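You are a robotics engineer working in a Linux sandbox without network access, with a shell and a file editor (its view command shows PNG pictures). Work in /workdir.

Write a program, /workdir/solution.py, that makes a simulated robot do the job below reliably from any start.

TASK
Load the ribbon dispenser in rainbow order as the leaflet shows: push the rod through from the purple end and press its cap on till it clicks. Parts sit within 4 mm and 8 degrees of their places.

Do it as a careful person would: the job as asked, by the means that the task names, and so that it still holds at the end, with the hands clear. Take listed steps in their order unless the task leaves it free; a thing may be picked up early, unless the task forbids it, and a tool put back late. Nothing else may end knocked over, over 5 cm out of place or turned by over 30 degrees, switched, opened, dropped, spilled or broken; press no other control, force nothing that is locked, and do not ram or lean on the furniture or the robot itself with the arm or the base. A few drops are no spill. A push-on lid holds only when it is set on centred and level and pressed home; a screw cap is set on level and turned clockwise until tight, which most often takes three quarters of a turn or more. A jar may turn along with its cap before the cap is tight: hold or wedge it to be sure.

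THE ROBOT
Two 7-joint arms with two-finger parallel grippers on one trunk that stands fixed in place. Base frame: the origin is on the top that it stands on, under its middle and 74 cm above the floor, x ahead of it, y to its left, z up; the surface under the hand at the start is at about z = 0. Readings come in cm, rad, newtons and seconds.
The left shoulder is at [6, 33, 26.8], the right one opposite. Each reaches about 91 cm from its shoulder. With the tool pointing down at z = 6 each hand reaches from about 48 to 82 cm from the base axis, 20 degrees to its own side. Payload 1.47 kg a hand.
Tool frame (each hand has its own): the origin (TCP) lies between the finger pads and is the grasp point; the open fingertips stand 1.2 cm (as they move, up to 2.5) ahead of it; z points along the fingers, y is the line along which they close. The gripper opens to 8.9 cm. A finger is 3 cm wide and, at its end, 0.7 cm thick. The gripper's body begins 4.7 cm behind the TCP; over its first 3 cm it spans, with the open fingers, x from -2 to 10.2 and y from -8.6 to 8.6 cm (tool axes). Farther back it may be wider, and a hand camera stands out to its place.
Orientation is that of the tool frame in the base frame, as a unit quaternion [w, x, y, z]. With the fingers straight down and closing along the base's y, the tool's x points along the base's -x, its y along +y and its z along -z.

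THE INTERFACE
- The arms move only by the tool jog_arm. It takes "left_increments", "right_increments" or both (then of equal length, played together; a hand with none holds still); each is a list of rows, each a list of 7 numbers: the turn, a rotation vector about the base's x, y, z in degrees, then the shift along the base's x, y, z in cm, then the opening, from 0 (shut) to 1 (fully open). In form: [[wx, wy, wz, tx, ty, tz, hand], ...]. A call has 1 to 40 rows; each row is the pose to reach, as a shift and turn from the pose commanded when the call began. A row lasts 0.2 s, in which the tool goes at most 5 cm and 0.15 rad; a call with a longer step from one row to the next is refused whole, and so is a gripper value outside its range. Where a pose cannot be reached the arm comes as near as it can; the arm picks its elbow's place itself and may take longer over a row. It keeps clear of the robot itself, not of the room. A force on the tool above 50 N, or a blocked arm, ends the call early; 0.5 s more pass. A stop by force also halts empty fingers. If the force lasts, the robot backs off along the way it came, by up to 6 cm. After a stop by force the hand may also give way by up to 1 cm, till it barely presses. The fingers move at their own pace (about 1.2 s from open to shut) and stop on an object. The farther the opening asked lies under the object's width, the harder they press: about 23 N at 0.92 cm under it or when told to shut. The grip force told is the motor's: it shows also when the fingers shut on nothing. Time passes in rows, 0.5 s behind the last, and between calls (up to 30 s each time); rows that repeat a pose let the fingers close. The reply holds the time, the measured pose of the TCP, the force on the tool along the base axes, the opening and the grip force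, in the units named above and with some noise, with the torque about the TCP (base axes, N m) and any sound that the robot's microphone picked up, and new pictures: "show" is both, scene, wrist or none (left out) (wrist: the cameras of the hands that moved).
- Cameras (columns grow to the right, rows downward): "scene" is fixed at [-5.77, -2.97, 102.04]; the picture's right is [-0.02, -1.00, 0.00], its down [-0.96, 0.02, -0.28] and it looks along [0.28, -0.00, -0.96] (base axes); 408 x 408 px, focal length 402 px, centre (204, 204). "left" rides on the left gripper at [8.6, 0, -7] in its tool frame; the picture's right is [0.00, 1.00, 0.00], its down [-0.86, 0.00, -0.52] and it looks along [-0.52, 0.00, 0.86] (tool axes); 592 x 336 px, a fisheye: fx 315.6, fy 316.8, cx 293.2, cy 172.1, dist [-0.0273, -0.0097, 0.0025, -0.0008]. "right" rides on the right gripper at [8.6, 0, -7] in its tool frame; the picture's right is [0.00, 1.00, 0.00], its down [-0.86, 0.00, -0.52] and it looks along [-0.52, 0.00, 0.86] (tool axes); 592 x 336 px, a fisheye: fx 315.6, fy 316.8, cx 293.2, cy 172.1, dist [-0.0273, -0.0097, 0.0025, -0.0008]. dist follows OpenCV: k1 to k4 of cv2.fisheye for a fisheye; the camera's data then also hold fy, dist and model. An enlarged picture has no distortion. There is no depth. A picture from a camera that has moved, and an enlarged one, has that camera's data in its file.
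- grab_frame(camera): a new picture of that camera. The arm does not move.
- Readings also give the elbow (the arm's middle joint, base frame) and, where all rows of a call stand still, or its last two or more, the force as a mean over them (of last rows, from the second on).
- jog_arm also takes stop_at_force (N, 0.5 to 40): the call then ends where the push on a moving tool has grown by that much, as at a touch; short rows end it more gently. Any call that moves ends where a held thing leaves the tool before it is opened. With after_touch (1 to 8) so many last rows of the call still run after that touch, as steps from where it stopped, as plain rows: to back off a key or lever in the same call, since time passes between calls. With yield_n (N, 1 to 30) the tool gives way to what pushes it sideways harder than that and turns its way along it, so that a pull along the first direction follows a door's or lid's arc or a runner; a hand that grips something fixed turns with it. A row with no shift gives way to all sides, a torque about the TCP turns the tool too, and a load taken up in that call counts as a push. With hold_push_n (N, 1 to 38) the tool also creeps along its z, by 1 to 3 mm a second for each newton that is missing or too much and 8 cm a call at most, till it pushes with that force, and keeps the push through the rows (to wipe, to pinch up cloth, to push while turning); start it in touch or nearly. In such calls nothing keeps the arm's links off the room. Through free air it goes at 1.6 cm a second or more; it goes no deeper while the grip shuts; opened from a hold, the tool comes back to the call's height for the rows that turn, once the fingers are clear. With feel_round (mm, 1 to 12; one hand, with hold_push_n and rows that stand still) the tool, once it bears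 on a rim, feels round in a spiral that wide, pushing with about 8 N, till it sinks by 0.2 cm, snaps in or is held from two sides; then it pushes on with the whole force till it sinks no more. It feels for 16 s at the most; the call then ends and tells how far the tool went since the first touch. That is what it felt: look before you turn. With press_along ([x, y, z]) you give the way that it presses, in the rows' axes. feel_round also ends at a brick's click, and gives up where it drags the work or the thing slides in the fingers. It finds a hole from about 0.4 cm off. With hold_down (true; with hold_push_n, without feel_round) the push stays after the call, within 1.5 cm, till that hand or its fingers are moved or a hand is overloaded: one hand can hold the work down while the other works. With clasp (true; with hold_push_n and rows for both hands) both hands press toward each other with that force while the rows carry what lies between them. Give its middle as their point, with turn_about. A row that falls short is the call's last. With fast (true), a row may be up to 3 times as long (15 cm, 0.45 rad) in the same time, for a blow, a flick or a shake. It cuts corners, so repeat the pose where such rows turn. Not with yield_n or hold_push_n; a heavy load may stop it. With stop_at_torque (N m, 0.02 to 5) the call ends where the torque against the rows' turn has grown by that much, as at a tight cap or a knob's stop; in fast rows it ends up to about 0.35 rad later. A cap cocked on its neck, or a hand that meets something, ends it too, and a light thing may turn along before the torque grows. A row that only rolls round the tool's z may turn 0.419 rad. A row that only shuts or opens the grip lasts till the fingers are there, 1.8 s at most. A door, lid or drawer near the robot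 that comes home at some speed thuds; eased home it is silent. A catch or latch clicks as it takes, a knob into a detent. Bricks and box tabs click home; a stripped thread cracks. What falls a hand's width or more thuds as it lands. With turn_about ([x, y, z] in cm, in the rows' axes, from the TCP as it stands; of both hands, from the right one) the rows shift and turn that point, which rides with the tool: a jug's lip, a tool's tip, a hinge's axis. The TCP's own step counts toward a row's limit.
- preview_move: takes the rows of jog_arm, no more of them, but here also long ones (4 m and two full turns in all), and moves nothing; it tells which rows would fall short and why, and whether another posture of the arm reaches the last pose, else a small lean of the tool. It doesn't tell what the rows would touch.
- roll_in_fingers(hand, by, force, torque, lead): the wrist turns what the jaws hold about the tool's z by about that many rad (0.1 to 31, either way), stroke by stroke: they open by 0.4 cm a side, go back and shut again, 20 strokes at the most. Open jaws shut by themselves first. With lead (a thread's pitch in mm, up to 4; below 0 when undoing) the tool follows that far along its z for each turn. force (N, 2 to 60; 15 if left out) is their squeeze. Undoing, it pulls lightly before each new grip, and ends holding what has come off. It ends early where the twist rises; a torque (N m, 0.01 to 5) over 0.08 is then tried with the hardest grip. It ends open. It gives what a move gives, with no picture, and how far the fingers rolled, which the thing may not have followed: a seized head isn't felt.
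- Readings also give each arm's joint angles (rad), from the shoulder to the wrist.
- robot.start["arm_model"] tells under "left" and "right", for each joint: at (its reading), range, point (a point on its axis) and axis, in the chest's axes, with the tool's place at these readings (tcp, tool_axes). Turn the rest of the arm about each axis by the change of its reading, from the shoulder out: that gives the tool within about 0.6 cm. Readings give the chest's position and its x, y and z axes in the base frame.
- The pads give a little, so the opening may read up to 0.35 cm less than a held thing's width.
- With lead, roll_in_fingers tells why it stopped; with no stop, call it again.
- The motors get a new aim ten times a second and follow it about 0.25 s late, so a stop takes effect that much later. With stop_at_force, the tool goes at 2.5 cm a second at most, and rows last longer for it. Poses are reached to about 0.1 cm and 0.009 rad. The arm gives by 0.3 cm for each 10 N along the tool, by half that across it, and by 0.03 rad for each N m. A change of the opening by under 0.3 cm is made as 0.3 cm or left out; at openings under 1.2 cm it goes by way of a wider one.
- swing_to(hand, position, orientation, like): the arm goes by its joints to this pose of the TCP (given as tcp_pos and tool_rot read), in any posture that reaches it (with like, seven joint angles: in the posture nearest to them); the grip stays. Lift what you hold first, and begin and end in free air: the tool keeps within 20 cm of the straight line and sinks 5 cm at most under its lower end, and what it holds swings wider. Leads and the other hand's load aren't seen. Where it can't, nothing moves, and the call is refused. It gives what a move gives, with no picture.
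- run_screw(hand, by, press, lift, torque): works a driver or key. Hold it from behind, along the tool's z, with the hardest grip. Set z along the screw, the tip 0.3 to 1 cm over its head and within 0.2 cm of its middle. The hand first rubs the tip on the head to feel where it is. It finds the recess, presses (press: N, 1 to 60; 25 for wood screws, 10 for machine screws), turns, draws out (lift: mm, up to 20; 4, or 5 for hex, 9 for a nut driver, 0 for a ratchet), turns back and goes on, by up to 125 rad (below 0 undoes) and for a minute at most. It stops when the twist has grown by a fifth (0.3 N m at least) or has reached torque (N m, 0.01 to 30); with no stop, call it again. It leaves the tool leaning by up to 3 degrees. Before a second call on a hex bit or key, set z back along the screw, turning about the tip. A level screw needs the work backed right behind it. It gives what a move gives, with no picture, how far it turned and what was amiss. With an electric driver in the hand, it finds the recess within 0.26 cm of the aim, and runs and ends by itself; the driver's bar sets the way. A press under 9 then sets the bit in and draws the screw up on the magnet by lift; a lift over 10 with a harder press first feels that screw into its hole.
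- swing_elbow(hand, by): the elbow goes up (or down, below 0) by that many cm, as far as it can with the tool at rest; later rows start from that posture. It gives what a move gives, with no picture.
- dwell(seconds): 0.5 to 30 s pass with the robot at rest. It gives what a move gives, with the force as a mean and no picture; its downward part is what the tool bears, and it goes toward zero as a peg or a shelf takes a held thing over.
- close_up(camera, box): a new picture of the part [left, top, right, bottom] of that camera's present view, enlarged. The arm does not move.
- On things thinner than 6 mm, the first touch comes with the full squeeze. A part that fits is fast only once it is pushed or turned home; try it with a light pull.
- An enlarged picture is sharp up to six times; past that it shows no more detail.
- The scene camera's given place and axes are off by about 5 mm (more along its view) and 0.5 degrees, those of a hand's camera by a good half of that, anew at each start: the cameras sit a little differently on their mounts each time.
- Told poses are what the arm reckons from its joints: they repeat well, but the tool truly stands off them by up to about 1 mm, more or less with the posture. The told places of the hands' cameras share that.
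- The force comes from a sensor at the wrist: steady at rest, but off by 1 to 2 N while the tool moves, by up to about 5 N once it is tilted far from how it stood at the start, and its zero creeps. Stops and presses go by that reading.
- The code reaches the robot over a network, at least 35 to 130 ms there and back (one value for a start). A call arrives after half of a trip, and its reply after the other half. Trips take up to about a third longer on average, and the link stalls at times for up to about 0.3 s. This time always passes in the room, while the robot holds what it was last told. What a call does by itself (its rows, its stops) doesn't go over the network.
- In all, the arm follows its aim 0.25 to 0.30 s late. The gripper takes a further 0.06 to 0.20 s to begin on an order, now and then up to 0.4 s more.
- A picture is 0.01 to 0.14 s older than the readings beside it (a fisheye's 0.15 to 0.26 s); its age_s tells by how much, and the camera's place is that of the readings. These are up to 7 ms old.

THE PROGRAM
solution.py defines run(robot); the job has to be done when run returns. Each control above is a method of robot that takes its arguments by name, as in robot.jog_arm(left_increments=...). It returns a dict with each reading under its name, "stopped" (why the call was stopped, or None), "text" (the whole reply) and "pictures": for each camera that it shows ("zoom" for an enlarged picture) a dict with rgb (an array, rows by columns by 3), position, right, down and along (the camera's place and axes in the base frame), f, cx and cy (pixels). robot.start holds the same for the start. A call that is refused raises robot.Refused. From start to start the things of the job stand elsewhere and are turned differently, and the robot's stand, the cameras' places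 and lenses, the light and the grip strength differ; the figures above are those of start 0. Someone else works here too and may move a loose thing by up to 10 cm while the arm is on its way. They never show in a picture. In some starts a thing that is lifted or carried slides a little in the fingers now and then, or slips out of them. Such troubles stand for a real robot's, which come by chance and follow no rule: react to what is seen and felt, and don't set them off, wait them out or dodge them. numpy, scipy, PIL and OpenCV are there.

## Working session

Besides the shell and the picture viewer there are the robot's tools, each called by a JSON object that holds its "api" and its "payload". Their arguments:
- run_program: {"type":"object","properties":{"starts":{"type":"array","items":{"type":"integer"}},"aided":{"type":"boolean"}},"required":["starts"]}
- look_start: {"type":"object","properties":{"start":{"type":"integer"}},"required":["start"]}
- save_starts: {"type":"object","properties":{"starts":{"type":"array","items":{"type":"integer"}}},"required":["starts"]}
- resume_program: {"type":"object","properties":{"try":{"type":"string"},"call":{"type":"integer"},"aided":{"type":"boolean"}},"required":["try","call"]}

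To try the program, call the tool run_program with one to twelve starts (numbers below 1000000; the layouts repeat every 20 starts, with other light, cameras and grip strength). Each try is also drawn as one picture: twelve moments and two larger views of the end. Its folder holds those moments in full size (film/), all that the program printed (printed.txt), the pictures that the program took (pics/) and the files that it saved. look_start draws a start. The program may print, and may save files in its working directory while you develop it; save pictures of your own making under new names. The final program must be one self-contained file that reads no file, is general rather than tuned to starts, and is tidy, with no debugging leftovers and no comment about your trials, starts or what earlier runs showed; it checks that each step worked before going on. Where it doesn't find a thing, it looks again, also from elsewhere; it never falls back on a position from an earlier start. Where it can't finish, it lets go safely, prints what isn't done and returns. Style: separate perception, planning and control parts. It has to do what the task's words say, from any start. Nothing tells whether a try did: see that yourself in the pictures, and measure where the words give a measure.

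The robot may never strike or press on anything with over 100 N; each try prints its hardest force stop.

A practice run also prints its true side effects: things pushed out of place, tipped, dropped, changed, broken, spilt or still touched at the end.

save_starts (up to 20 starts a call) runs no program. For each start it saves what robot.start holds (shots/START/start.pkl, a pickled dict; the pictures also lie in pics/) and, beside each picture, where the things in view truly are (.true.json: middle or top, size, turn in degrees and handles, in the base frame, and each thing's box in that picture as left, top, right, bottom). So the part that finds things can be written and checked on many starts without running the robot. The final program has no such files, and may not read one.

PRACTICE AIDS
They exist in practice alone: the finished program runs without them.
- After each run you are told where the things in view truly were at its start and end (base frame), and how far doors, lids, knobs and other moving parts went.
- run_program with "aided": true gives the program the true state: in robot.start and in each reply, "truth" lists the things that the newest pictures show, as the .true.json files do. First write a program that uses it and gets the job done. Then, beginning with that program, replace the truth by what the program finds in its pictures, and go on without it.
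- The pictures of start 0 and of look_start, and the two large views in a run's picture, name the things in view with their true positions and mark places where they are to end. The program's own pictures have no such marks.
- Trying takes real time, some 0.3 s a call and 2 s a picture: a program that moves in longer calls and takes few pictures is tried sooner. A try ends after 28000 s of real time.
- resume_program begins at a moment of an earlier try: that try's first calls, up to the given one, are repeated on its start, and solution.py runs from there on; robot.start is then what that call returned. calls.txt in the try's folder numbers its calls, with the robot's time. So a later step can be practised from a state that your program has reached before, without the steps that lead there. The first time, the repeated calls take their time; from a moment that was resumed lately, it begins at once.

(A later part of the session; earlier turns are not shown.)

```bash
cd /workdir && cat src/c_view.py src/d_find.py
```

```text
# ---------------------------------------------------------------- perception: pictures and edge fitting

# Middle of the hue (degrees), its half width, and the least saturation.
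PAINTS = {"red": (0, 13, 0.45), "orange": (23.5, 6.5, 0.62), "yellow": (49, 8, 0.55), "green": (125, 35, 0.28),
          "blue": (219, 20, 0.36), "purple": (308, 34, 0.24), "wood": (34, 7, 0.36)}


class View:
    """One picture with its camera. Pixel centres lie at whole numbers."""

    def __init__(self, picture, mount, hands=()):
        self.rgb, self.hands = picture["rgb"].astype(np.float32) * mount.balance, list(hands)
        axes = np.column_stack([picture["right"], picture["down"], picture["along"]])
        self.told = Pose(picture["position"], Rotation.from_matrix(axes).as_matrix())
        self.mount = mount
        self.focal = np.array([picture["f"], picture.get("fy", picture["f"])], float)
        self.centre = np.array([picture["cx"], picture["cy"]], float) - 0.5
        self.bend = picture["dist"] if picture.get("model") == "fisheye" else None
        self.size = np.array(self.rgb.shape[1::-1])
        self.smooth = cv2.GaussianBlur(self.rgb, (0, 0), 0.7)
        self.hsv = cv2.cvtColor(self.smooth / 255, cv2.COLOR_RGB2HSV)
        self.paints = {}

    @property
    def pose(self):
        return self.told.nudged(self.mount.error)

    def bent(self, angle):
        return angle * np.polyval([*self.bend[::-1], 1], angle ** 2)

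    def project(self, points, pose=None):
        local = (pose or self.pose).inverse(points)
        if self.bend is None:
            return self.centre + self.focal * local[..., :2] / np.maximum(local[..., 2:], 1e-3)
        side = np.linalg.norm(local[..., :2], axis=-1, keepdims=True) + 1e-9
        angle = np.minimum(np.arctan2(side, local[..., 2:]), 1.45)
        return self.centre + self.focal * local[..., :2] / side * self.bent(angle)

    def rays(self, pixels):
        flat = (np.asarray(pixels, float) - self.centre) / self.focal
        if self.bend is not None:
            bent = np.linalg.norm(flat, axis=-1, keepdims=True) + 1e-9
            angles = np.linspace(0, 1.45, 200)
            flat = flat / bent * np.tan(np.interp(bent, self.bent(angles), angles))
        return unit(np.concatenate([flat, np.ones_like(flat[..., :1])], axis=-1)) @ self.pose.R.T

    def on_level(self, pixels, height):
        eye, rays = self.pose.p, self.rays(pixels)
        return eye + rays * (height - eye[2]) / np.minimum(rays[..., 2:], -1e-3)

    def holds(self, pixels, margin=0):
        return np.all((pixels >= margin) & (pixels <= self.size - 1 - margin), axis=-1)

    def clear(self):
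        """1 where no hand is in the way, else 0."""
        coarse = np.stack(np.meshgrid(*(np.arange(0, n, 4) + 1.5 for n in self.size)), axis=-1)
        free = np.isinf(cast(self.hands, self.pose.p, self.rays(coarse.reshape(-1, 2)))[0]).reshape(coarse.shape[:2])
        free = cv2.erode(free.astype(np.float32), np.ones((3, 3)))
        return cv2.resize(free, tuple(self.size), interpolation=cv2.INTER_NEAREST)

    def shows(self, pixels):
        return self.holds(pixels) * sample(self.clear, pixels)

    def pixels_per_cm(self, point):
        return self.focal[0] / np.linalg.norm(point - self.pose.p)

    def paint(self, colour):
        """How surely each pixel has this colour, from 0 to 1."""
        if colour == "black":
            return np.clip(3 - 5 * self.hsv[..., 2] / np.median(self.hsv[..., 2]), 0, 1)
        if colour not in self.paints:
            middle, width, least = PAINTS[colour]
            hue, saturation, value = np.moveaxis(self.hsv, 2, 0)
            off = np.abs((hue - middle + 180) % 360 - 180)
            self.paints[colour] = (np.clip((width - off) / (0.4 * width) + 0.5, 0, 1)
                                   * np.clip((saturation - least) / 0.12 + 0.5, 0, 1)
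                                   * np.clip(value / 0.03 - 1, 0, 1)).astype(np.float32)
        return self.paints[colour]


class Mount:
    """How a camera sits off its told place: a shift (cm) and a turn (rad) in its own axes."""

    def __init__(self, shift, angle):
        self.error, self.balance = np.zeros(6), np.ones(3, np.float32)
        self.spread = np.array([shift] * 3 + [angle] * 3)


def sample(image, pixels):
    flat = pixels.reshape(-1, pixels.shape[-2], 2).astype(np.float32)
    values = cv2.remap(image, flat, None, cv2.INTER_LINEAR, borderMode=cv2.BORDER_REPLICATE)
    return values.reshape(pixels.shape[:-1] + image.shape[2:])


class Edges:
    """The edge points of a shape that one view should show, and where the picture has them."""

    def __init__(self, view, shape, pose, others, reach, painted_only):
        self.view, eye = view, view.pose.p
        self.tolerance = max(1.5, shape.play * view.pixels_per_cm(pose(shape.middle)))
        to_eye = pose.inverse(eye) - shape.points
        faces_a, faces_b = (np.sum(n * to_eye, axis=1) > 0 for n in (shape.normal_a, shape.normal_b))
        pixels = view.project(pose(shape.points))
        index = np.flatnonzero(((faces_a != faces_b) | (shape.sharp & faces_a)) & view.holds(pixels, 3))
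        bodies, lines = [(shape, pose), *others, *view.hands], pose(shape.points[index]) - eye
        index = index[cast(bodies, eye, unit(lines))[0] > np.linalg.norm(lines, axis=1) - 0.05]
        pixels = pixels[index]
        along = unit(view.project(pose(shape.points[index] + 0.01 * shape.tangents[index])) - pixels + 1e-9)
        across = along[:, ::-1] * [1, -1]
        before, behind = (cast(bodies, eye, view.rays(pixels + side * across))[1] for side in (-1.5, 1.5))
        own = {s.colour for s in shape.solids if s.colour not in (None, "hand")}
        painted = (before != behind) & np.array([a in own or b in own for a, b in zip(before, behind)], bool)
        keep = (painted | (not painted_only)) & (before != "hand") & (behind != "hand")
        self.index, self.points, self.painted = index[keep], shape.points[index[keep]], painted[keep]
        self.across, self.found, self.weight = across[keep], pixels[keep], np.zeros(keep.sum())
        if keep.any():
            self.search(along[keep], before[keep], behind[keep], own, int(np.ceil(reach)))

    def search(self, along, before, behind, own, reach):
        steps = np.arange(-reach - 3, reach + 4)
        line = self.found[:, None] + steps[:, None] * self.across[:, None]
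        rgb = np.mean([sample(self.view.smooth, line + k * along[:, None]) for k in (-1.5, 0, 1.5)], axis=0)
        rise = np.linalg.norm(rgb[:, 2:] - rgb[:, :-2], axis=2)
        merit = np.where(self.painted[:, None], 0, rise[:, 2:-2] / (rise[:, 2:-2] + 12))
        for colour in own:
            sign = self.painted * ((behind == colour).astype(float) - (before == colour))
            paint = sample(self.view.paint(colour), line)
            step = sign[:, None] * (paint[:, 6:] + paint[:, 5:-1] - paint[:, 1:-5] - paint[:, :-6]) / 2
            merit += np.clip(step - 0.15, 0, 1) * rise[:, 2:-2] / (rise[:, 2:-2] + 6)
        merit *= (rise[:, 2:-2] >= rise[:, 1:-3]) & (rise[:, 2:-2] >= rise[:, 3:-1]) & (rise[:, 2:-2] > 3)
        best = np.argmax(merit * np.exp(-0.7 * (steps[3:-3] / reach) ** 2), axis=1)
        rows = np.arange(len(best))
        low, peak, high = (rise[rows, best + k] for k in (1, 2, 3))
        offset = steps[3:-3][best] + np.clip(0.5 * (high - low) / np.maximum(2 * peak - low - high, 1e-6), -1, 1)
        self.found = self.found + offset[:, None] * self.across
        self.weight = np.minimum(2 * merit[rows, best], 1)

    def misfit(self, pose, camera=None):
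        """In pixels, across each edge."""
        return np.sum((self.view.project(pose(self.points), camera) - self.found) * self.across, axis=1)

    def support(self, pose):
        """The share of the edges found where they should be, or nan if the view shows too few."""
        good = self.weight * np.exp(-(self.misfit(pose) / self.tolerance) ** 2)
        if self.painted.sum() < 10:
            return good.mean() if len(good) > 80 else np.nan
        return np.sqrt(good.mean() * good[self.painted].mean())


def solve(misfit, weight, change, freedom, scale):
    """Improves the change of a pose so that misfit(change) gets small, outliers aside."""
    for _ in range(3):
        residual = misfit(change)
        trust = weight / (1 + (residual / scale) ** 2) ** 2 / np.maximum(scale, 1.5) ** 2
        slope = np.array([(misfit(change + 1e-4 * step) - residual) / 1e-4 for step in np.eye(6)])
        stiffness = np.asarray(freedom) ** -2.0
        change = change - np.linalg.solve((slope * trust) @ slope.T + np.diag(stiffness),
                                          (slope * trust) @ residual + stiffness * change)
    return change


def fit(shape, pose, views, freedom, slack, others=()):
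    """Moves a shape, which may be off by slack (cm), onto its edges in the views. freedom is the spread of its
    shifts and turns. Returns the pose and, for each view, the share of its edges that the picture bears out."""
    change, zooms = np.zeros(6), np.array([view.pixels_per_cm(pose(shape.middle)) for view in views])
    while True:
        reaches = np.maximum(slack * zooms, 2)
        edges = [Edges(view, shape, pose.nudged(change), others, reach, slack > 0.45)
                 for view, reach in zip(views, reaches)]
        scale = np.concatenate([np.full(len(e.weight), max(0.7, reach / 3)) for e, reach in zip(edges, reaches)])
        change = solve(lambda x: np.concatenate([e.misfit(pose.nudged(x)) for e in edges]),
                       np.concatenate([e.weight for e in edges]), change, freedom, scale)
        if reaches.max() <= 2.5 or slack < 1.5 * shape.play:
            return pose.nudged(change), np.array([e.support(pose.nudged(change)) for e in edges])
        slack *= 0.55


def calibrate(view, tool):
    """Finds how a hand's camera sits on its mount from the open fingers in its picture."""
    shape, mount = finger_outline(), view.mount
    for reach in (16, 12, 8, 5, 3, 2):
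        edges = Edges(view, shape, tool, (), reach, True)
        mount.error = solve(lambda x: edges.misfit(tool, view.told.nudged(x)), edges.weight, mount.error,
                            mount.spread, max(0.7, reach / 3))
    return edges.support(tool)
# ---------------------------------------------------------------- perception: finding the parts

CELL = 0.5
GRID = np.stack(np.meshgrid(np.arange(-8, 66, CELL), np.arange(-52, 52, CELL), [0], indexing="ij"), axis=-1)[:, :, 0]
ON_TABLE = (1, 1, 0.08, 0.003, 0.003, 0.2)  # how freely a fit may shift and turn a part in its own axes
LOOSE = (0.5, 0.5, 0.3, 0.02, 0.02, 0.2)
IN_HAND = (0.5, 0.1, 0.4, 0.005, 0.15, 0.03)


def colour_of(name):
    return name if name in RAINBOW else "purple"


@functools.cache
def painted_part(name):
    """The solid that gives a part its colour."""
    return Shape([next(s for s in SHAPES[name].solids if s.colour == colour_of(name))])


def bodies(poses, but=None):
    return [(SHAPES[name], pose) for name, pose in poses.items() if name != but]


def cells(points):
    return (points - GRID[0, 0]) / CELL


def footprint(corners):
    outline = cv2.convexHull(cells(corners)[:, 1::-1].round().astype(np.int32))
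    return cv2.fillConvexPoly(np.zeros(GRID.shape[:2], np.uint8), outline, 1) > 0


def around(name, pose):
    """The distance of each cell of the grid from a part's footprint."""
    return ndimage.distance_transform_edt(~footprint(pose(SHAPES[name].corners))) * CELL


def bare_pixels(view):
    """The smooth stretches of the picture that have the tint of the largest one, which is table."""
    soft = np.log(cv2.GaussianBlur(view.rgb, (0, 0), 1.2) + 12)
    tint = cv2.GaussianBlur(soft - soft.mean(axis=2, keepdims=True), (0, 0), 1.2)
    rough = np.hypot(*np.gradient(soft.mean(axis=2))) + 2 * np.linalg.norm(np.gradient(tint, axis=(0, 1)), axis=(0, 3))
    labels, count = ndimage.label(ndimage.binary_opening(rough < 0.025, np.ones((4, 4))) & (view.clear > 0))
    sizes = np.bincount(labels.ravel())
    tints = np.column_stack([np.bincount(labels.ravel(), tint[..., k].ravel()) for k in range(3)]) / sizes[:, None]
    table = tints[1 + sizes[1:].argmax()]
    alike = (np.linalg.norm(tints - table, axis=1) < 0.02) & (sizes > 300) & (np.arange(count + 1) > 0)
    bare = alike[labels] & (np.linalg.norm(tint - table, axis=2) < 0.06)
    return cv2.dilate(bare.astype(np.float32), np.ones((5, 5)))


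def bare_table(views):
    """The cells of the grid that some view shows as bare table."""
    places = [view.project(GRID) for view in views]
    return np.any([view.holds(at) & (sample(bare_pixels(view), at) > 0.5) for view, at in zip(views, places)], axis=0)


def clutter(views, bare, known, ceiling):
    """The height of whatever else stands on the table, taken to rise steeply from its outline unless a ceiling is known."""
    seen, covered = False, False
    for view in views:
        mask = np.zeros(view.rgb.shape[:2], np.float32)
        for shape, pose in bodies(known):
            for solid in shape.solids:
                cv2.fillConvexPoly(mask, cv2.convexHull(view.project(pose(solid.corners)).round().astype(np.int32)), 1)
        pixels = view.project(GRID)
        shown, hidden = view.shows(pixels) > 0.5, sample(cv2.dilate(mask, np.ones((9, 9))), pixels) > 0.5
        seen, covered = seen | (shown & ~hidden), covered | (shown & hidden)
    near = np.any([np.linalg.norm(GRID - [x, y, 0], axis=-1) < radius + 2.5 for x, y, radius, _ in FIXTURES], axis=0)
    taken = ndimage.binary_opening(~bare & (seen | ~covered) & ~near & (GRID[..., 0] > 6), np.ones((3, 3)))
    rising = np.maximum(1.8 * CELL * ndimage.distance_transform_edt(taken & np.isinf(ceiling)), 2.4)
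    return taken * np.where(np.isinf(ceiling), rising, ceiling)


def spots(views, colour, height, region):
    """The places of a region on whose colour at this height the views agree, the surest first."""
    painted, seen = 0, 0.3
    for view in views:
        pixels = view.project(GRID + Z * height)
        shown = view.shows(pixels)
        painted, seen = painted + shown * sample(view.paint(colour), pixels), seen + shown
    share = ndimage.gaussian_filter(painted / seen, 1)
    peaks = (share == ndimage.maximum_filter(share, 7)) & (share > 0.3) & region
    return GRID[peaks][np.argsort(-share[peaks])]


def likeness(name, shape, pose, views, others, shifts=np.zeros((1, 3))):
    """For each shift of the part, how well its colour as the model has it covers that in the views: 0 to 1."""
    part, common, joint = painted_part(name), 0, 30
    lattice = np.mgrid[-1:1:21j, -1:1:21j].reshape(2, -1).T
    for view in views:
        middle = view.project(pose(part.middle))
        pixels = middle + lattice * 1.2 * part.radius * view.pixels_per_cm(pose(part.middle))
        pixels = pixels[view.shows(pixels) > 0.5]
        depth, colour = cast([(shape, pose)], view.pose.p, view.rays(pixels))
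        nearest, its_colour = cast(others, view.pose.p, view.rays(pixels))
        telling = np.where(np.isinf(depth), its_colour != colour_of(name), depth < nearest)
        if telling.any():
            meant = colour[telling] == colour_of(name)
            moved = pixels[telling] + (view.project(pose(part.middle) + shifts) - middle)[:, None]
            paint = sample(view.paint(colour_of(name)), moved)
            common, joint = common + paint @ meant, joint + meant.sum() + paint @ ~meant
    return common / joint + np.zeros(len(shifts))


def guesses(name, shape, views, others, region):
    """Rough poses of a part with their likeness, for each way in which it can lie."""
    part, shifts = painted_part(name), np.mgrid[-1.2:1.2:7j, -1.2:1.2:7j, 0:1].reshape(3, -1).T
    for height, dip in LIES[name]:
        lie = Pose(Z * height, turn(Y * dip))
        for place in spots(views, colour_of(name), lie(part.corners)[:, 2].max() - 0.2, region)[:6 if name == "cradle" else 3]:
            ranked = []
            for yaw in np.radians(np.arange(0, 180, 15) if abs(dip) < 1 else [0]):
                pose = Pose.level(place, yaw) * lie.shifted(-lie(part.middle) * [1, 1, 0])
                scores = likeness(name, shape, pose, views, others, shifts)
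                ranked.append((scores.max(), pose.shifted(shifts[scores.argmax()])))
            score, pose = max(ranked, key=lambda pair: pair[0])
            yield score, pose
            if name == "cradle":
                yield score, pose * Pose.level(2 * part.middle * [1, 1, 0], np.pi)


def along_wood(views, pose):
    """The rod turned about its knob to where the most wood shows along its shaft, and the share of wood."""
    yaws, reach = np.radians(np.arange(0, 360, 1.5)), np.linspace(2, ROD_REACH - 0.5, 20)[:, None]
    points = pose.p + np.column_stack([np.cos(yaws), np.sin(yaws), np.full(len(yaws), pose.axis[2])])[:, None] * reach
    wood, seen = 0, 2
    for view in views:
        pixels = view.project(points)
        shown = view.shows(pixels)
        wood, seen = wood + np.sum(shown * sample(view.paint("wood"), pixels), axis=1), seen + shown.sum(axis=1)
    best = np.argmax(ndimage.gaussian_filter1d(wood / seen, 2, mode="wrap"))
    return Pose(pose.p, turn(Z * (yaws[best] - pose.yaw)) @ pose.R), (wood / seen)[best]


def end_contrast(view, cap):
    """Which end of the cap faces the view (1, -1, or 0 for neither), and how even that face looks, from 0 to 1."""
    ring = np.array([[0, r * np.sin(a), r * np.cos(a)] for r in (0.15, 0.35, 0.55, 0.75) for a in np.arange(12) * np.pi / 6])
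    for end in (1, -1):
        face = X * end * KNOB_HALF
        if end * cap.axis @ unit(view.pose.p - cap(face)) > 0.2:
            light = cv2.GaussianBlur(view.hsv[..., 2], (0, 0), 0.04 * view.pixels_per_cm(cap.p))
            dark, bright = np.percentile(sample(light, view.project(cap(face + ring))), [10, 90])
            return end, dark / (bright + 1e-3)
    return 0, 1


def cap_is_backwards(view, cap):
    """Whether a close view shows the hole where the cap's back should be, or the other way round."""
    end, evenness = end_contrast(view, cap)
    return end == (-1 if evenness < 0.72 else 1)


def find(name, shape, views, known, region, hints=()):
    """Looks for a part in a region of the table and at the poses hinted; known holds the other parts' poses.
    Returns its pose or None."""
    others, middle, results = bodies(known, name), painted_part(name).middle, []
    taken = [pose(painted_part(other).middle) for other, pose in known.items() if colour_of(other) == colour_of(name)]
    ranked = [(likeness(name, shape, pose, views, others)[0], pose, 1) for pose in hints]
    for score, pose in guesses(name, shape, views, others, region):
        if all(np.linalg.norm(pose(middle) - place) > 1.8 for place in taken):
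            ranked.append((score, *(along_wood(views, pose) if name == "rod" else (pose, 1))))
    ranked = sorted((entry for entry in ranked if entry[2] > 0.5), key=lambda entry: -entry[0] * entry[2])
    for score, pose, wood in ranked[:4]:
        near = [view for view in views if view.shows(view.project(pose([middle])))[0]]
        if near and score > max(0.2, 0.75 * ranked[0][0]):
            pose, support = fit(shape, pose, near, ON_TABLE if name == "cradle" else LOOSE, 0.9, others)
            support = np.nansum(support) / (np.isfinite(support).sum() + 0.3)
            results.append((np.sqrt(support * likeness(name, shape, pose, near, others)[0]) * wood, pose))
    merit, pose = max(results, key=lambda pair: pair[0], default=(0, None))
    return pose.upright if merit > 0.3 else None


def off_home(name, pose, cradle):
    """How far a part is from its place in the cradle, and how far its axis is off."""
    place = cradle * home(name)
    along = pose.axis @ place.axis
    return np.linalg.norm(pose.p - place.p), np.arccos(min(abs(along) if name != "rod" else along, 1))


def way_to_go(name, pose, cradle):
    """How far the rod or the cap is short of its place if it has caught on the rod's line, else None."""
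    local = (cradle * home(name)).inverse(pose.p)
    return -local[0] if np.hypot(*local[1:]) < 0.8 and -0.7 < -local[0] < TRAVEL[name] + 0.3 else None


class World:
    """What is known of the table: the poses of the loose parts, what sits in the cradle, and the height of all else."""

    def __init__(self):
        self.poses, self.seated, self.clutter = {}, (), np.zeros(GRID.shape[:2])
        self.ceiling = np.full(GRID.shape[:2], np.inf)

    @property
    def missing(self):
        return [name for name in SHAPES if name not in (*self.poses, *self.seated)]

    def shape(self, name):
        return loaded_cradle(self.seated) if name == "cradle" else SHAPES[name]

    def bodies(self, but=None):
        return [(self.shape(name), pose) for name, pose in self.poses.items() if name != but]

    def seat(self, name):
        self.poses.pop(name, None)
        self.seated = tuple(other for other in SHAPES if other in (*self.seated, name))

    def unseat(self, name):
        self.seated = tuple(other for other in self.seated if other != name)
        self.poses[name] = self.poses["cradle"] * home(name)

    def caught(self, name):
        """Whether the rod or the cap hangs part of the way in."""
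        return (name in TRAVEL and {name, "cradle"} <= self.poses.keys()
                and way_to_go(name, self.poses[name], self.poses["cradle"]) is not None)

    def on_a_rest(self, name):
        return (name in self.poses and not self.caught(name)
                and self.poses[name](SHAPES[name].corners)[:, 2].min() > 0.45)

    def survey(self, views):
        """Finds all parts anew; earlier poses only serve as hints."""
        bare, found = bare_table(views), {}
        region = (ndimage.distance_transform_edt(~bare) * CELL < 5) & (GRID[..., 0] > 3)
        for name in SHAPES:
            hints = [self.poses[name]] if name in self.poses else []
            if "cradle" in found:
                hints += [found["cradle"] * home(name) * Pose(-X * short) for short in np.arange(TRAVEL.get(name, 1))]
            pose = find(name, self.shape(name), views, found, region, hints)
            if pose is not None:
                found[name] = pose
        self.poses, self.seated = dict(found), ()
        for name in filter(self.caught, found):
            self.poses[name] = found["cradle"] * home(name) * Pose(-X * way_to_go(name, found[name], found["cradle"]))
        for name in found.keys() - {"cradle"} if "cradle" in found else ():
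            if np.all(np.less(off_home(name, self.poses[name], found["cradle"]), (0.4 if name in TRAVEL else 0.6, 0.2))):
                self.seat(name)
        for name in filter(self.on_a_rest, found):
            self.ceiling[around(name, found[name]) < 3] = found[name].p[2] - 0.4
        unsupported = {name: pose for name, pose in found.items() if not self.on_a_rest(name)}
        self.clutter = clutter(views, bare, unsupported, self.ceiling)
```

```bash
cd /workdir && cat src/e_kin.py src/f_plan.py
```

```text
# ---------------------------------------------------------------- planning: postures

ELBOW_LIMIT = 35.0  # the room may end close beside the arm: the left elbow stays about over its base
WRIST_LIMIT = 2.75


def pointing_down(position, camera_bearing):
    """The tool pose with the fingers straight down and the camera standing out in this direction."""
    return Pose(position, turn(Z * camera_bearing) @ np.diag([1.0, -1, -1]))


class Kinematics:
    """The joints of one arm."""

    def __init__(self, start, hand):
        model, chest = start["arm_model"][hand], np.array(start["chest position"])
        self.side = 1 if hand == "left" else -1
        self.at, self.limits = np.array(model["at"]), np.array(model["range"])
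        self.points, self.axes = np.array(model["point"]) + chest, unit(np.array(model["axis"]))
        self.tool = Pose(model["tcp"] + chest, Rotation.from_matrix(np.transpose(model["tool_axes"])).as_matrix())
        self.shoulder = self.points[0]
        self.parked = pointing_down([44, 34 if hand == "left" else -38, 32], self.side * np.pi / 2)
        self.parked_joints = self.posture(self.parked)

    def chain(self, joints):
        """The tool's pose, and a point and the axis of each joint."""
        link, points, axes = Pose(), [], []
        for point, axis, angle in zip(self.points, self.axes, joints - self.at):
            points.append(link(point))
            axes.append(link.R @ axis)
            rotation = turn(axis * angle)
            link = link * Pose(point - rotation @ point, rotation)
        return link * self.tool, np.array(points), np.array(axes)

    def reach(self, pose, joints):
        """The joints, the third one aside, adjusted till the tool has this pose; and the elbow's place."""
        joints, free = joints.copy(), np.arange(7) != 2
        for _ in range(15):
            tool, points, axes = self.chain(joints)
            error = np.r_[(pose.p - tool.p) / 30, cv2.Rodrigues(pose.R @ tool.R.T)[0].ravel()]
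            if np.abs(error).max() < 2e-3:
                return joints, points[3]
            slope = np.r_[np.cross(axes, tool.p - points).T / 30, axes.T][:, free]
            step = np.linalg.solve(slope.T @ slope + 1e-4 * np.eye(6), slope.T @ error)
            joints[free] += step * min(1, 0.5 / np.abs(step).max())
        return None, None

    def posture(self, pose):
        """Joint angles that reach the pose with the elbow up and off the wall, or None."""
        line = pose.p - self.shoulder
        bearing = np.arctan2(line[1], line[0])
        if not 8 < np.linalg.norm(line[:2]) < 80:
            return None
        upright = np.array([-self.side * bearing, 0, 0, 2.2, 0, 1, -self.side * wrap(bearing - pose.yaw)])
        upright = self.reach(pose, upright)[0]
        if upright is None or upright[3] > self.limits[3, 1]:
            return None
        for swivel in (0, 0.25, -0.25, 0.5, -0.5, 0.75):
            joints, elbow = self.reach(pose, upright + swivel * np.eye(7)[2])
            if (joints is not None and elbow[1] < ELBOW_LIMIT and joints[3] > 0.75 and abs(joints[6]) < WRIST_LIMIT
                    and np.all((joints > self.limits[:, 0] + 0.06) & (joints < self.limits[:, 1] - 0.06))):
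                return joints
        return None

    def balls(self, joints):
        """The centres and radii of balls that take in the arm and its hand."""
        tool, points, _ = self.chain(joints)
        spine = [self.shoulder - Z * 20, *points[[0, 2, 3, 4, 6]]]
        links = np.concatenate([np.linspace(a, b, 8) for a, b in zip(spine, spine[1:])])
        hand = tool([(0, 0, 0), (0, 4, -5), (0, -4, -5), (-1, 0, -10), (8, 0, -9)])
        return np.r_[links, hand], np.r_[np.full(len(links), 5.5), 3, 4, 4, 5.5, 3.5]


def arms_apart(arm, joints, other_joints):
    """The gap between an arm and the other one in these postures."""
    (ours, radii), (theirs, other_radii) = arm.kinematics.balls(joints), arm.other.kinematics.balls(other_joints)
    return (np.linalg.norm(ours[:, None] - theirs, axis=2) - radii[:, None] - other_radii).min()
# ---------------------------------------------------------------- planning: room, grips and routes

HOVER = 12.5  # height of the TCP at which a hand and its load pass over the parts
LEAST_ROOM = 0.4
WIDTHS = {"cradle": TROUGH_WIDTH, "rod": 2 * KNOB_RADIUS, "cap": 2 * KNOB_RADIUS,
          **dict.fromkeys(RAINBOW, 2 * SPOOL_RADIUS)}
KNOB_OVERHANG = 0.65  # fingers stand this far off the middle of a knob, so that they stay clear of the wall
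Grip = collections.namedtuple("Grip", "tool width cost")  # the tool's pose in the part's frame
Transfer = collections.namedtuple("Transfer", "arm pose grip goal")


class Space:
    """The room above the table without some of the parts, as the distance from any point to the nearest thing."""

    def __init__(self, world, without=(), taking=None):
        heights = world.clutter
        if world.on_a_rest(taking):  # a rest leaves its own part free to be taken
            heights = np.where(around(taking, world.poses[taking]) < 4, 0, heights)
        for x, y, radius, height in FIXTURES:
            heights = np.maximum(heights, height * (np.linalg.norm(GRID - [x, y, 0], axis=-1) < radius))
        for name, pose in world.poses.items():
            for solid in world.shape(name).solids if name not in (*without, taking) else ():
                heights = np.maximum(heights, pose(solid.corners)[:, 2].max() * footprint(pose(solid.corners)))
        self.distance = (ndimage.distance_transform_edt(heights[..., None] <= np.arange(0, 30, CELL)) - 0.5) * CELL

    def room(self, points):
        """The least distance of the points, which lie along the last axis but one."""
        places = np.moveaxis(cells(points), -1, 0)
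        return ndimage.map_coordinates(self.distance, places, order=1, mode="nearest").min(axis=-1)


def crowding(room):
    """The cost of having little room."""
    return np.where(room < LEAST_ROOM, np.inf, 1 / np.clip(room, LEAST_ROOM, 4))


def opening_for(width):
    return round(width + 1.6, 1)


def hand_points(grip):
    """The open hand around a part, in the part's frame."""
    return grip.tool(hand_shape(opening_for(grip.width)).points)


def grip_across(along, level, width, camera_bearing, pitch=0.0, cost=0.0):
    """A grip from above across a part's axis, with the fingers' ends down to this level of the part's frame."""
    tool = Pose(R=turn(Y * pitch)) * pointing_down([0, 0, 0], camera_bearing)
    tips = np.array([along, 0, level + FINGER_HALF * abs(np.sin(pitch))])
    return Grip(tool.shifted(tips - tool.R[:, 2] * fingertip(width)), width, cost + 2 * abs(pitch))


def working_grips(name, seated=()):
    """The grips with which a part can be put into its place."""
    if name == "cradle":
        return [grip_across(along, 1.5, TROUGH_WIDTH, bearing, pitch, abs(along) / 4)
                for along in (0, 2, -2, 4, -4) for bearing in (0, np.pi) for pitch in (0, 0.26, -0.26)
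                if abs(along + 8 * pitch) < 4.5]
    if name in RAINBOW:
        slot = RAINBOW.index(name)
        along = (0.8 * np.sign(2 - slot) if slot in (0, 4) else
                 0.5 * ((RAINBOW[slot - 1] in seated) - (RAINBOW[slot + 1] in seated)))
        level = -1.0 if along else -0.8
        return [grip_across(along, level, WIDTHS[name], bearing) for bearing in (0, np.pi)]
    return [grip_across(-KNOB_OVERHANG, -0.75, WIDTHS[name], np.pi)]


def still_fit(load, seated):
    """Whether a held part sits near enough to its working grip to be put into its place."""
    finger = Z * (fingertip(load.width) - np.array([[0], [2.5]]))
    off = load.pose.inverse(finger) - working_grips(load.name, seated)[0].tool(finger)
    return np.abs(off[:, 0]).max() < 0.25 and -0.85 < off[0, 2] < 0.4


def lowest_fingertips(name, seated):
    """How far down the fingers can follow a spool: to the trough, or to the rims of its two neighbours."""
    slot = RAINBOW.index(name)
    return 4.9 if slot not in (0, 4) and {RAINBOW[slot - 1], RAINBOW[slot + 1]} <= set(seated) else 2.9


def any_grips(name):
    """The grips with which a part can at least be moved."""
    places = {"rod": [(0, -0.75, 2 * KNOB_RADIUS)] + [(along, -0.35, 2 * SHAFT_RADIUS) for along in (4, 6.5, 9, 11.5)],
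              "cap": [(0, -0.95, 2 * KNOB_RADIUS), (0, -0.95, 2 * KNOB_HALF)]}.get(name, [(0, -1.5, 2 * SPOOL_RADIUS)])
    grips = [grip_across(along, level, width, bearing, pitch, abs(along - 5) / 4 * (width < 1))
             for along, level, width in places for bearing in (0, np.pi) for pitch in (0, 0.26, -0.26, 0.52, -0.52)]
    by_the_ends = Pose.level([0, 0, 0], np.pi / 2)
    return [grip._replace(tool=by_the_ends * grip.tool) if grip.width == 2 * KNOB_HALF else grip for grip in grips]


def hovering(tool):
    return Pose([*tool.p[:2], max(tool.p[2], HOVER)], tool.R)


def reaches(arm, tool, other_tool=None):
    """Whether an arm can come down to a pose from above, with the other one parked or at other_tool."""
    if arm.barred_from(tool) or other_tool is not None and arm.other.barred_from(other_tool):
        return False
    other = arm.other.kinematics.parked_joints if other_tool is None else arm.other.kinematics.posture(other_tool)
    postures = (arm.kinematics.posture(pose) for pose in (tool, hovering(tool)))
    gap = 2 if other_tool is None else 4.5
    return other is not None and all(q is not None and arms_apart(arm, q, other) > gap for q in postures)


def plan_transfer(arms, poses, grips, goals, space):
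    """The handiest way to bring a part, which may be taken to have any of these poses, to one of the goals, which
    come with their costs; or None."""
    options = []
    for pose, grip in itertools.product(poses, grips):
        hand, tool = hand_points(grip), pose * grip.tool
        taking = grip.cost + crowding(space.room(pose(hand)))
        able = [arm for arm in arms if np.isfinite(taking) and pose(hand)[:, 2].min() > 0.1 and reaches(arm, tool)]
        for cost, goal in goals if able else ():
            cost += taking + crowding(space.room(goal(hand))) + 0.05 * abs(wrap(goal.yaw - pose.yaw))
            options += [(cost - 0.01 * arm.side * tool.p[1], Transfer(arm, pose, grip, goal))
                        for arm in able if np.isfinite(cost)]
    options = (transfer for _, transfer in sorted(options, key=lambda option: option[0]))
    return next((t for t in options if reaches(t.arm, t.goal * t.grip.tool)), None)


def plan_goal(arm, goals, space):
    """The best of the goals, which come with their costs, for the part that an arm holds; or None."""
    hand = hand_points(Grip(arm.load.pose.inverse, arm.load.width, 0))
    options = sorted(((cost + crowding(space.room(goal(hand))), goal) for cost, goal in goals), key=lambda pair: pair[0])
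    return next((goal for cost, goal in options if np.isfinite(cost) and reaches(arm, arm.tool_for(goal))), None)


def thinned(points):
    return points[np.unique((points / 1.5).round(), axis=0, return_index=True)[1]]


def roomy_poses(needs, lie, yaws):
    """Poses on the table with their costs, the best first; needs pairs spaces with the points that want room."""
    places, poses = np.mgrid[14:57:2, -30:31:2, 0:1].reshape(3, -1).T, []
    for yaw in yaws:
        turned = Pose.level([0, 0, 0], yaw) * lie
        costs = sum(crowding(space.room(turned(points) + places[:, None])) for space, points in needs)
        costs = costs + 0.3 * abs(np.cos(yaw)) + 0.02 * np.linalg.norm(places - [32, 0, 0], axis=1)
        poses += [(cost, turned.shifted(place)) for cost, place in zip(costs, places) if np.isfinite(cost)]
    return sorted(poses, key=lambda pair: pair[0])


def across(side):
    """Headings that point roughly to the left (side 1) or to the right (side -1)."""
    return side * np.radians(np.arange(45, 136, 15))


# In the cradle's frame: where rod and cap set out from, and from where the other hand looks at the rod's tip.
STARTS = {"rod": home("rod") * Pose([-(ROD_REACH - KNOB_HALF + 1.5), 0, 0]), "cap": home("cap") * Pose([-3, 0, 0])}
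LOOKOUTS = [pointing_down([4, side * 7, HOVER + 2.5], np.pi - side * 0.2) for side in (1, -1)]
# Fingers that back the white wall while the rod goes in, back the knob while the cap goes on, or push the cap.
BEHIND_WALL = Grip(pointing_down([-WALL_OUTSIDE - FINGER_HALF - 0.1, 0, 2.6 + fingertip(3)], np.pi), 3.0, 0)
BEHIND_KNOB = Grip(pointing_down([WALL_OUTSIDE + 2 * KNOB_HALF + FINGER_HALF, 0, 3.3 + fingertip(0)], 0), 0.0, 0)
BEHIND_CAP = Grip(END_FOR_END * BEHIND_KNOB.tool, 0.0, 0)


def crew(rig, cradle):
    """Which arm puts in the rod and which one the cap."""
    return {"rod": rig.right, "cap": rig.left} if cradle.axis[1] < 0 else {"rod": rig.left, "cap": rig.right}


def work_needs(world):
    """The room that loading takes around the cradle, now and once the spools and the rod have left their rests."""
    rod, cap = (hand_points(working_grips(name)[0]) for name in ("rod", "cap"))
    body = np.mgrid[-8.5:8.5:12j, -5:5:8j, 0:1].reshape(3, -1).T
    spools = [home(name)(hand_points(grip)) for name in RAINBOW[::4] for grip in working_grips(name)]
    ends = [STARTS["cap"](cap), home("cap")(cap), hand_points(BEHIND_WALL), hand_points(BEHIND_KNOB)]
    if "rod" not in world.seated:
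        ends += [STARTS["rod"](np.r_[rod, KNOB.corners] + X * depth) for depth in np.arange(0, ROD_REACH + 1, 1.5)]
    return [(Space(world, ["cradle"]), np.r_[body, thinned(np.concatenate(spools))]),
            (Space(world, ["cradle", "rod", *RAINBOW]), thinned(np.concatenate(ends)))]


def both_reach(rig, cradle):
    """Whether the two arms can work together at the cradle's ends."""
    rod, cap = (working_grips(name)[0].tool for name in ("rod", "cap"))
    pairs = [(STARTS["rod"] * rod, LOOKOUTS[0]), (STARTS["rod"] * rod, LOOKOUTS[1]),
             (home("rod") * rod, STARTS["cap"] * cap), (home("rod") * rod, home("cap") * cap)]
    rod_arm, cap_arm = crew(rig, cradle).values()
    return (abs(cradle.axis[1]) > 0.6 and all(reaches(rod_arm, cradle * a, cradle * b) for a, b in pairs)
            and reaches(rod_arm, cradle * STARTS["rod"] * rod) and reaches(cap_arm, cradle * STARTS["cap"] * cap))


def workable(rig, world):
    cradle = world.poses["cradle"]
    return all(space.room(cradle(points)) > LEAST_ROOM - 0.2 for space, points in work_needs(world)) and both_reach(rig, cradle)


def work_places(rig, world):
    """Poses with their costs at which the cradle can be loaded, if possible with rod and cap taken as they lie."""
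    needs, places = work_needs(world), []
    takes = {name: (world.poses[name], working_grips(name)[0], Space(world, ["cradle"], name))
             for name in ("rod", "cap") if name in world.poses}
    for side in (-1, 1):
        arms = crew(rig, Pose.level([0, 0, 0], side * np.pi / 2))
        regrips = sum(not plan_transfer([arms[name]], [pose], [grip], [(0, pose)], space)
                      for name, (pose, grip, space) in takes.items())
        options = (option for option in roomy_poses(needs, Pose(), across(side)) if both_reach(rig, option[1]))
        for cost, cradle in itertools.islice(options, 30):
            gaps = [np.linalg.norm(np.maximum(np.abs(cradle.inverse(pose.p)[:2]) - (7.25, 3), 0))
                    for pose, _, _ in takes.values()]
            places.append((cost + 0.5 * regrips + sum(max(0, 7 - gap) for gap in gaps), cradle))
    return places


def free_places(world, name, arm):
    """Poses with their costs at which a part can be laid down so that this arm can take it for its place."""
    height, dip = LIES[name][name != "cap"]
    grip = working_grips(name, world.seated)[0]
    points = thinned(np.r_[SHAPES[name].points * [1, 1.5, 1], hand_points(grip)])
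    options = roomy_poses([(Space(world, [name]), points)], Pose(Z * height, turn(Y * dip)), across(-arm.side))
    return list(itertools.islice((option for option in options if reaches(arm, option[1] * grip.tool)), 60))


def plan_route(arm, goal, space):
    """Poses with their joint angles through which an arm can swing to a goal clear of everything; or None."""
    kinematics, points = arm.kinematics, np.concatenate([pose(thinned(shape.points)) for shape, pose in arm.bodies()])
    start, end = arm.joints, kinematics.posture(goal)
    if end is None:
        return None

    def room(joints):
        swept = np.array([kinematics.chain(q)[0](points) for q in joints])
        return min(space.room(swept).min(), swept[..., 2].min() - 2, *(arms_apart(arm, q, arm.other.joints) for q in joints))

    needed, halfway = min(1.2, room([start, end]) - 0.3), kinematics.chain((start + end) / 2)[0]
    between = (arm.aim.p + goal.p) / 2
    detours = [pointing_down([*(between + pull * ([30, 0, 0] - between))[:2], between[2] + rise], halfway.yaw)
               for rise in (0, 5, 11) for pull in (0, 0.5, 1)]
    for stops in [[]] + [[pose] for pose in detours]:
        route = [(pose, kinematics.posture(pose)) for pose in stops] + [(goal, end)]
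        legs = [start] + [joints for _, joints in route]
        if all(q is not None for q in legs) and all(room(np.linspace(a, b, 16)) > needed for a, b in zip(legs, legs[1:])):
            return route
    return None
```

```bash
cd /workdir && cat src/g_control.py && cat t_debug.py && cat mk.sh pr.sh ed.py
```

```text
# ---------------------------------------------------------------- control: arms and cameras

class Trouble(Exception):
    """A step did not go as it should."""


# A held part, with its pose in the tool's frame and the pose that it was taken from.
Load = collections.namedtuple("Load", "name shape pose width origin")


class Rig:
    """The robot and its newest readings."""

    def __init__(self, robot):
        self.robot, self.reading, self.sounds = robot, robot.start, ""
        self.left, self.right = self.arms = [Arm(self, hand) for hand in ("left", "right")]
        self.left.other, self.right.other = self.right, self.left

    def move(self, control, **arguments):
        try:
            self.reading = getattr(self.robot, control)(**arguments)
        except self.robot.Refused as refusal:
            raise Trouble("%s was refused: %s" % (control, refusal)) from refusal
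        self.sounds += str(self.reading.get("heard") or "")
        return self.reading

    def shift_both(self, shifts):
        """Moves both hands at once, each by its own short shift. Returns why it was stopped, or None."""
        rows = {arm.hand + "_increments": [[0, 0, 0, *(share * by).tolist(), arm.opening / FULL_GAP] for share in (0.5, 1, 1)]
                for arm, by in shifts.items()}
        reply = self.move("jog_arm", **rows)
        return [arm.arrived(arm.aim.shifted(by), reply) for arm, by in shifts.items()][0]

    def hands(self):
        return [(hand_shape(round(arm.gap, 1)), arm.pose) for arm in self.arms]


class Camera:
    """The camera on one hand."""

    def __init__(self, arm):
        self.arm, self.robot, self.mount = arm, arm.rig.robot, Mount(0.2, 0.004)
        self.whole = View(self.robot.start["pictures"][arm.hand], self.mount)
        self.calibrated = False

    def picture(self):
        picture = self.robot.grab_frame(camera=self.arm.hand)["pictures"][self.arm.hand]
        return View(picture, self.mount, self.arm.rig.hands())

    def close_up(self, points):
        """An enlarged picture that takes in these points as far as the camera sees them."""
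        pixels = self.whole.project(points, (self.arm.pose * HAND_CAMERA).nudged(self.mount.error))
        low, high = (np.clip(corner, 0, self.whole.size) for corner in (pixels.min(axis=0), pixels.max(axis=0)))
        half = np.minimum(max((high - low).max(), 60), self.whole.size) / 2
        middle = np.clip((low + high) / 2, half, self.whole.size - half)
        reply = self.robot.close_up(camera=self.arm.hand, box=[int(v) for v in (*(middle - half), *(middle + half))])
        return View(reply["pictures"]["zoom"], self.mount, self.arm.rig.hands())

    def calibrate(self):
        """Takes the colour cast from the table below, and the camera's seat from the open fingers."""
        rgb = self.picture().rgb.reshape(-1, 3) + 1
        self.mount.balance = self.mount.balance / np.median(rgb / rgb.mean(axis=1, keepdims=True), axis=0)
        picture = self.robot.close_up(camera=self.arm.hand, box=[125, 0, 461, 336])["pictures"]["zoom"]
        self.calibrated = calibrate(View(picture, self.mount), self.arm.pose) > 0.6


class Arm:
    """One arm with its hand."""

    def __init__(self, rig, hand):
        self.rig, self.hand, self.other, self.load = rig, hand, None, None
        self.kinematics = Kinematics(rig.robot.start, hand)
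        self.side = self.kinematics.side
        self.aim, self.opening = self.pose, FULL_GAP
        self.barred = []  # poses that the robot would not take up
        self.camera = Camera(self)

    def read(self, name):
        return np.array(self.rig.reading["%s_%s" % (self.hand, name)], float)

    @property
    def pose(self):
        return Pose(self.read("tcp_pos"), Rotation.from_quat(np.roll(self.read("tool_rot"), -1)).as_matrix())

    @property
    def gap(self):
        return float(self.read("finger_gap"))

    @property
    def force(self):
        return self.read("force")

    @property
    def joints(self):
        return self.read("joint angles")

    @property
    def holding(self):
        return self.load is not None and self.gap > self.load.width - 0.6

    def barred_from(self, tool):
        return any(np.linalg.norm((pose.p - tool.p)[:2]) < 2.5 and pose.apart(tool)[1] < 0.2 for pose in self.barred)

    def bodies(self):
        """The hand and what it holds, in the tool's frame."""
        return [(hand_shape(round(self.gap, 1)), Pose())] + ([(self.load.shape, self.load.pose)] if self.load else [])

    def tool_for(self, pose):
        """The tool's pose that gives the held part this one."""
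        return pose * self.load.pose.inverse

    def arrived(self, goal, reply):
        self.aim = self.pose if reply["stopped"] else goal
        return reply["stopped"]

    def jog(self, *goals, step=3.0, **options):
        """Straight lines through these poses, then a moment's rest. Returns why it was stopped, or None."""
        rows, last = [], self.aim
        for goal in goals:
            distance, angle = last.apart(goal)
            count, spin = int(max(distance / step, angle / 0.1)) + 1, turn_vector(goal.R @ last.R.T)
            for share in np.arange(1, count + 1) / count:
                rows.append([*np.degrees(turn_vector(turn(spin * share) @ last.R @ self.aim.R.T)),
                             *(last.p + (goal.p - last.p) * share - self.aim.p), self.opening / FULL_GAP])
            last = goal
        rows = np.array(rows + rows[-1:]).tolist()
        return self.arrived(last, self.rig.move("jog_arm", **{self.hand + "_increments": rows}, **options))

    def fingers(self, opening):
        self.opening = float(np.clip(opening, 0, FULL_GAP))
        rows = [[0, 0, 0, 0, 0, 0, self.opening / FULL_GAP]] * 3
        return self.arrived(self.aim, self.rig.move("jog_arm", **{self.hand + "_increments": rows}))

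    def swing(self, goal, joints):
        orientation = np.roll(Rotation.from_matrix(goal.R).as_quat(), 1)
        return self.arrived(goal, self.rig.move("swing_to", hand=self.hand, position=goal.p.tolist(),
                                                orientation=orientation.tolist(), like=joints.tolist()))
import time, os, pickle
STAY=True
np.set_printoptions(precision=2,suppress=True,linewidth=200)
_T={'truth':[], 'n':0, 'calls':0, 'zoom':0}
def _true(name):
    key={'cradle':'dispenser cradle','rod':'wooden rod','cap':'purple end cap'}.get(name,name+' ribbon spool')
    for t in _T['truth'] or []:
        if t['name']==key: return t
def _cmp(name,shape,pose):
    t=_true(name)
    if not t: return ''
    mid={'cradle':[0,0,2.9],'rod':[7.95,0,0]}.get(name,[0,0,0]); d=(pose(mid)-t['centre'])@pose.upright.R
    a=np.degrees(pose.yaw)-t['yaw']-(90 if name in RAINBOW else 180 if name=='cap' else 0)
    return ' err %s %.1f'%(d,(a+90)%180-90 if name in RAINBOW else (a+180)%360-180)
class _Spy:
    def __init__(s,robot):
        s._r=robot
        if 'left' not in robot.start.get('pictures',{}) or 'right' not in robot.start['pictures']:
            s.start=dict(robot.start); s.start['pictures']={h:robot.grab_frame(camera=h)['pictures'][h] for h in ('left','right')}; _T['calls']+=2
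    def __getattr__(s,k):
        v=getattr(s._r,k)
        if not callable(v) or k=='Refused': return v
        def call(**a):
            r=v(**a); _T['calls']+=1; _T['zoom']+=k=='close_up'
            if k=='grab_frame': _T['pic']=r['pictures'][a['camera']]
            if r.get('truth'): _T['truth']=r['truth']
            extra={x:r[x] for x in r if 'sound' in x.lower() or 'hear' in x.lower()}
            if k in('jog_arm','swing_to'):
                h='left' if ('left_increments' in a or a.get('hand')=='left') else 'right'
                if 'left_increments' in a and 'right_increments' in a: print('   #%d both'%_T['calls'],*['%s f%s'%(np.array(r[x+'_tcp_pos']),np.array(r[x+'_force'])) for x in ('left','right')],extra or '',r['stopped'] or '')
                elif r['stopped'] or extra or 'stop_at_force' in a or 'hold_push_n' in a:
                    print('   #%d t%.0f %s %s p%s f%s gap %.2f %s %s'%(_T['calls'],r['time'],k,h,np.array(r[h+'_tcp_pos']),np.array(r[h+'_force']),r[h+'_finger_gap'],(r['stopped'] or '')[:80],extra or ''))
            return r
        return call
def _overlay(view,shape,pose,others,name):
    im=np.ascontiguousarray(np.clip(view.rgb*min(3,170/np.percentile(view.rgb,90)),0,255).astype(np.uint8))
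    e=Edges(view,shape,pose,others,2,False)
    for p,w in zip(view.project(pose(e.points)),e.weight): cv2.circle(im,tuple(np.round(p).astype(int).tolist()),1,(0,255,255) if w>0.3 else (255,0,0),-1)
    cv2.imwrite('fit%03d_%s.jpg'%(_T['n'],name),im[...,::-1]); _T['n']+=1
_fit=fit
def _measure(self,name,shape,guesses,views,freedom,slack,others,_m=Handler.measure):
    global fit
    def spy(*a):
        pose=a[1]; p,s=_fit(*a); print('  fit%03d #%d %s %s moved %s sup %s%s%s'%(_T['n'],_T['calls'],name,p,pose.inverse(p.p),s,_cmp(name,shape,p),' end %d %.2f'%end_contrast(views[0],p) if name=='cap' else ''))
        pickle.dump(dict(name=name,seated=self.world.seated,pose=(pose.p,pose.R),fit=(p.p,p.R),freedom=freedom,slack=slack,truth=_T['truth'],
            loose={n:(q.p,q.R) for n,q in self.world.poses.items()},loads=[(x.load.name,(x.pose*x.load.pose).p,(x.pose*x.load.pose).R) for x in self.rig.arms if x.load],
            views=[dict(call=v.call,zoom=v.zoom,error=v.mount.error,balance=v.mount.balance,hands=v.hs) for v in views]),open('fit%03d.pkl'%_T['n'],'wb'))
        for v in views: _overlay(v,shape,p,others,name)
        return p,s
    fit=spy
    try: return _m(self,name,shape,guesses,views,freedom,slack,others)
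    finally: fit=_fit
Handler.measure=_measure
def _close_up(self,points,_c=Camera.close_up):
    v=_c(self,points); v.call=_T['calls']; v.zoom=_T['zoom']-1; v.hs=[(round(a.gap,1),a.pose.p,a.pose.R) for a in self.arm.rig.arms]; return v
Camera.close_up=_close_up
def _trace(cls,n,after=None):
    f=getattr(cls,n)
    def g(self,*a,**k):
        print('#%d cpu%.0f %s %s'%(_T['calls'],time.process_time(),n,' '.join(x if isinstance(x,str) else x.hand if isinstance(x,Arm) else '%s c%.1f -> %s'%(x.arm.hand,x.grip.cost,x.goal) if isinstance(x,Transfer) else '' for x in a)))
        r=f(self,*a,**k)
        if after: after(self)
        return r
    setattr(cls,n,g)
def _show(self):
    print('  seated',self.world.seated,'cal',[a.camera.calibrated for a in self.rig.arms])
    for n,p in self.world.poses.items(): print('  ',n,p)
def _survey(self,views,_s=World.survey):
    print('#%d cpu%.0f survey %d'%(_T['calls'],time.process_time(),len(views))); _s(self,views)
    print('  seated',self.seated,'missing',self.missing)
    for n,p in self.poses.items(): print('  ',n,p)
    pickle.dump(dict(poses={n:(q.p,q.R) for n,q in self.poses.items()},seated=self.seated,clutter=self.clutter.astype(np.float32),ceiling=self.ceiling.astype(np.float32),
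        views=[dict(pic=v.pic,error=v.mount.error,balance=v.mount.balance,hands=v.hs) for v in views]),open('survey%03d.pkl'%_T['calls'],'wb'))
World.survey=_survey
def _picture(self,_c=Camera.picture):
    v=_c(self); v.pic=_T['pic']; v.hs=[(round(a.gap,1),a.pose.p,a.pose.R) for a in self.arm.rig.arms]; return v
Camera.picture=_picture
for _n in ('approach','lay_down','let_go'): _trace(Handler,_n)
for _n in ('place_cradle','load_spool','insert_rod','press_cap','put_back','draw_out'):
    if hasattr(Job,_n): _trace(Job,_n)
_run=run
def run(robot):
    import builtins
    RESUMED=STAY and robot.start['time']>1
    log=open('log.txt','w'); real=builtins.print
    def both(*a,**k):
        real(*a,file=log,flush=True)
        if not str(a[0]).startswith((' ','#')): real('#%d'%_T['calls'],*a)
    globals()['print']=both
    if RESUMED:
        Job.place_cradle=lambda self: None
    _run(_Spy(robot))
#!/bin/bash
cd /workdir && ./build.sh solution.py src/head.py src/?_*.py "$@" && python3 -m pyflakes solution.py 2>/dev/null; python3 -c "import ast;ast.parse(open('/workdir/solution.py').read())"
#!/bin/bash
# usage: pr.sh run_start [grep -v pattern]
grep -v "^   [a-z]* \[" /workdir/runs/$1*/log.txt | sed -e 's/stopped in row \([0-9]*\) ([a-z]* hand): the force on the tool changed.*/STOP\1/' -e 's/heading/h/; s/slope/s/; s/jog_arm //' | cut -c1-180
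def sub(f,a,b,c=1):
    f='/workdir/'+f; s=open(f).read(); assert a in s,(f,a); open(f,'w').write(s.replace(a,b,c))
def between(f,a,b,new):
    f='/workdir/'+f; s=open(f).read(); i=s.index(a); j=s.index(b,i) if b else len(s); open(f,'w').write(s[:i]+new+s[j:])
```

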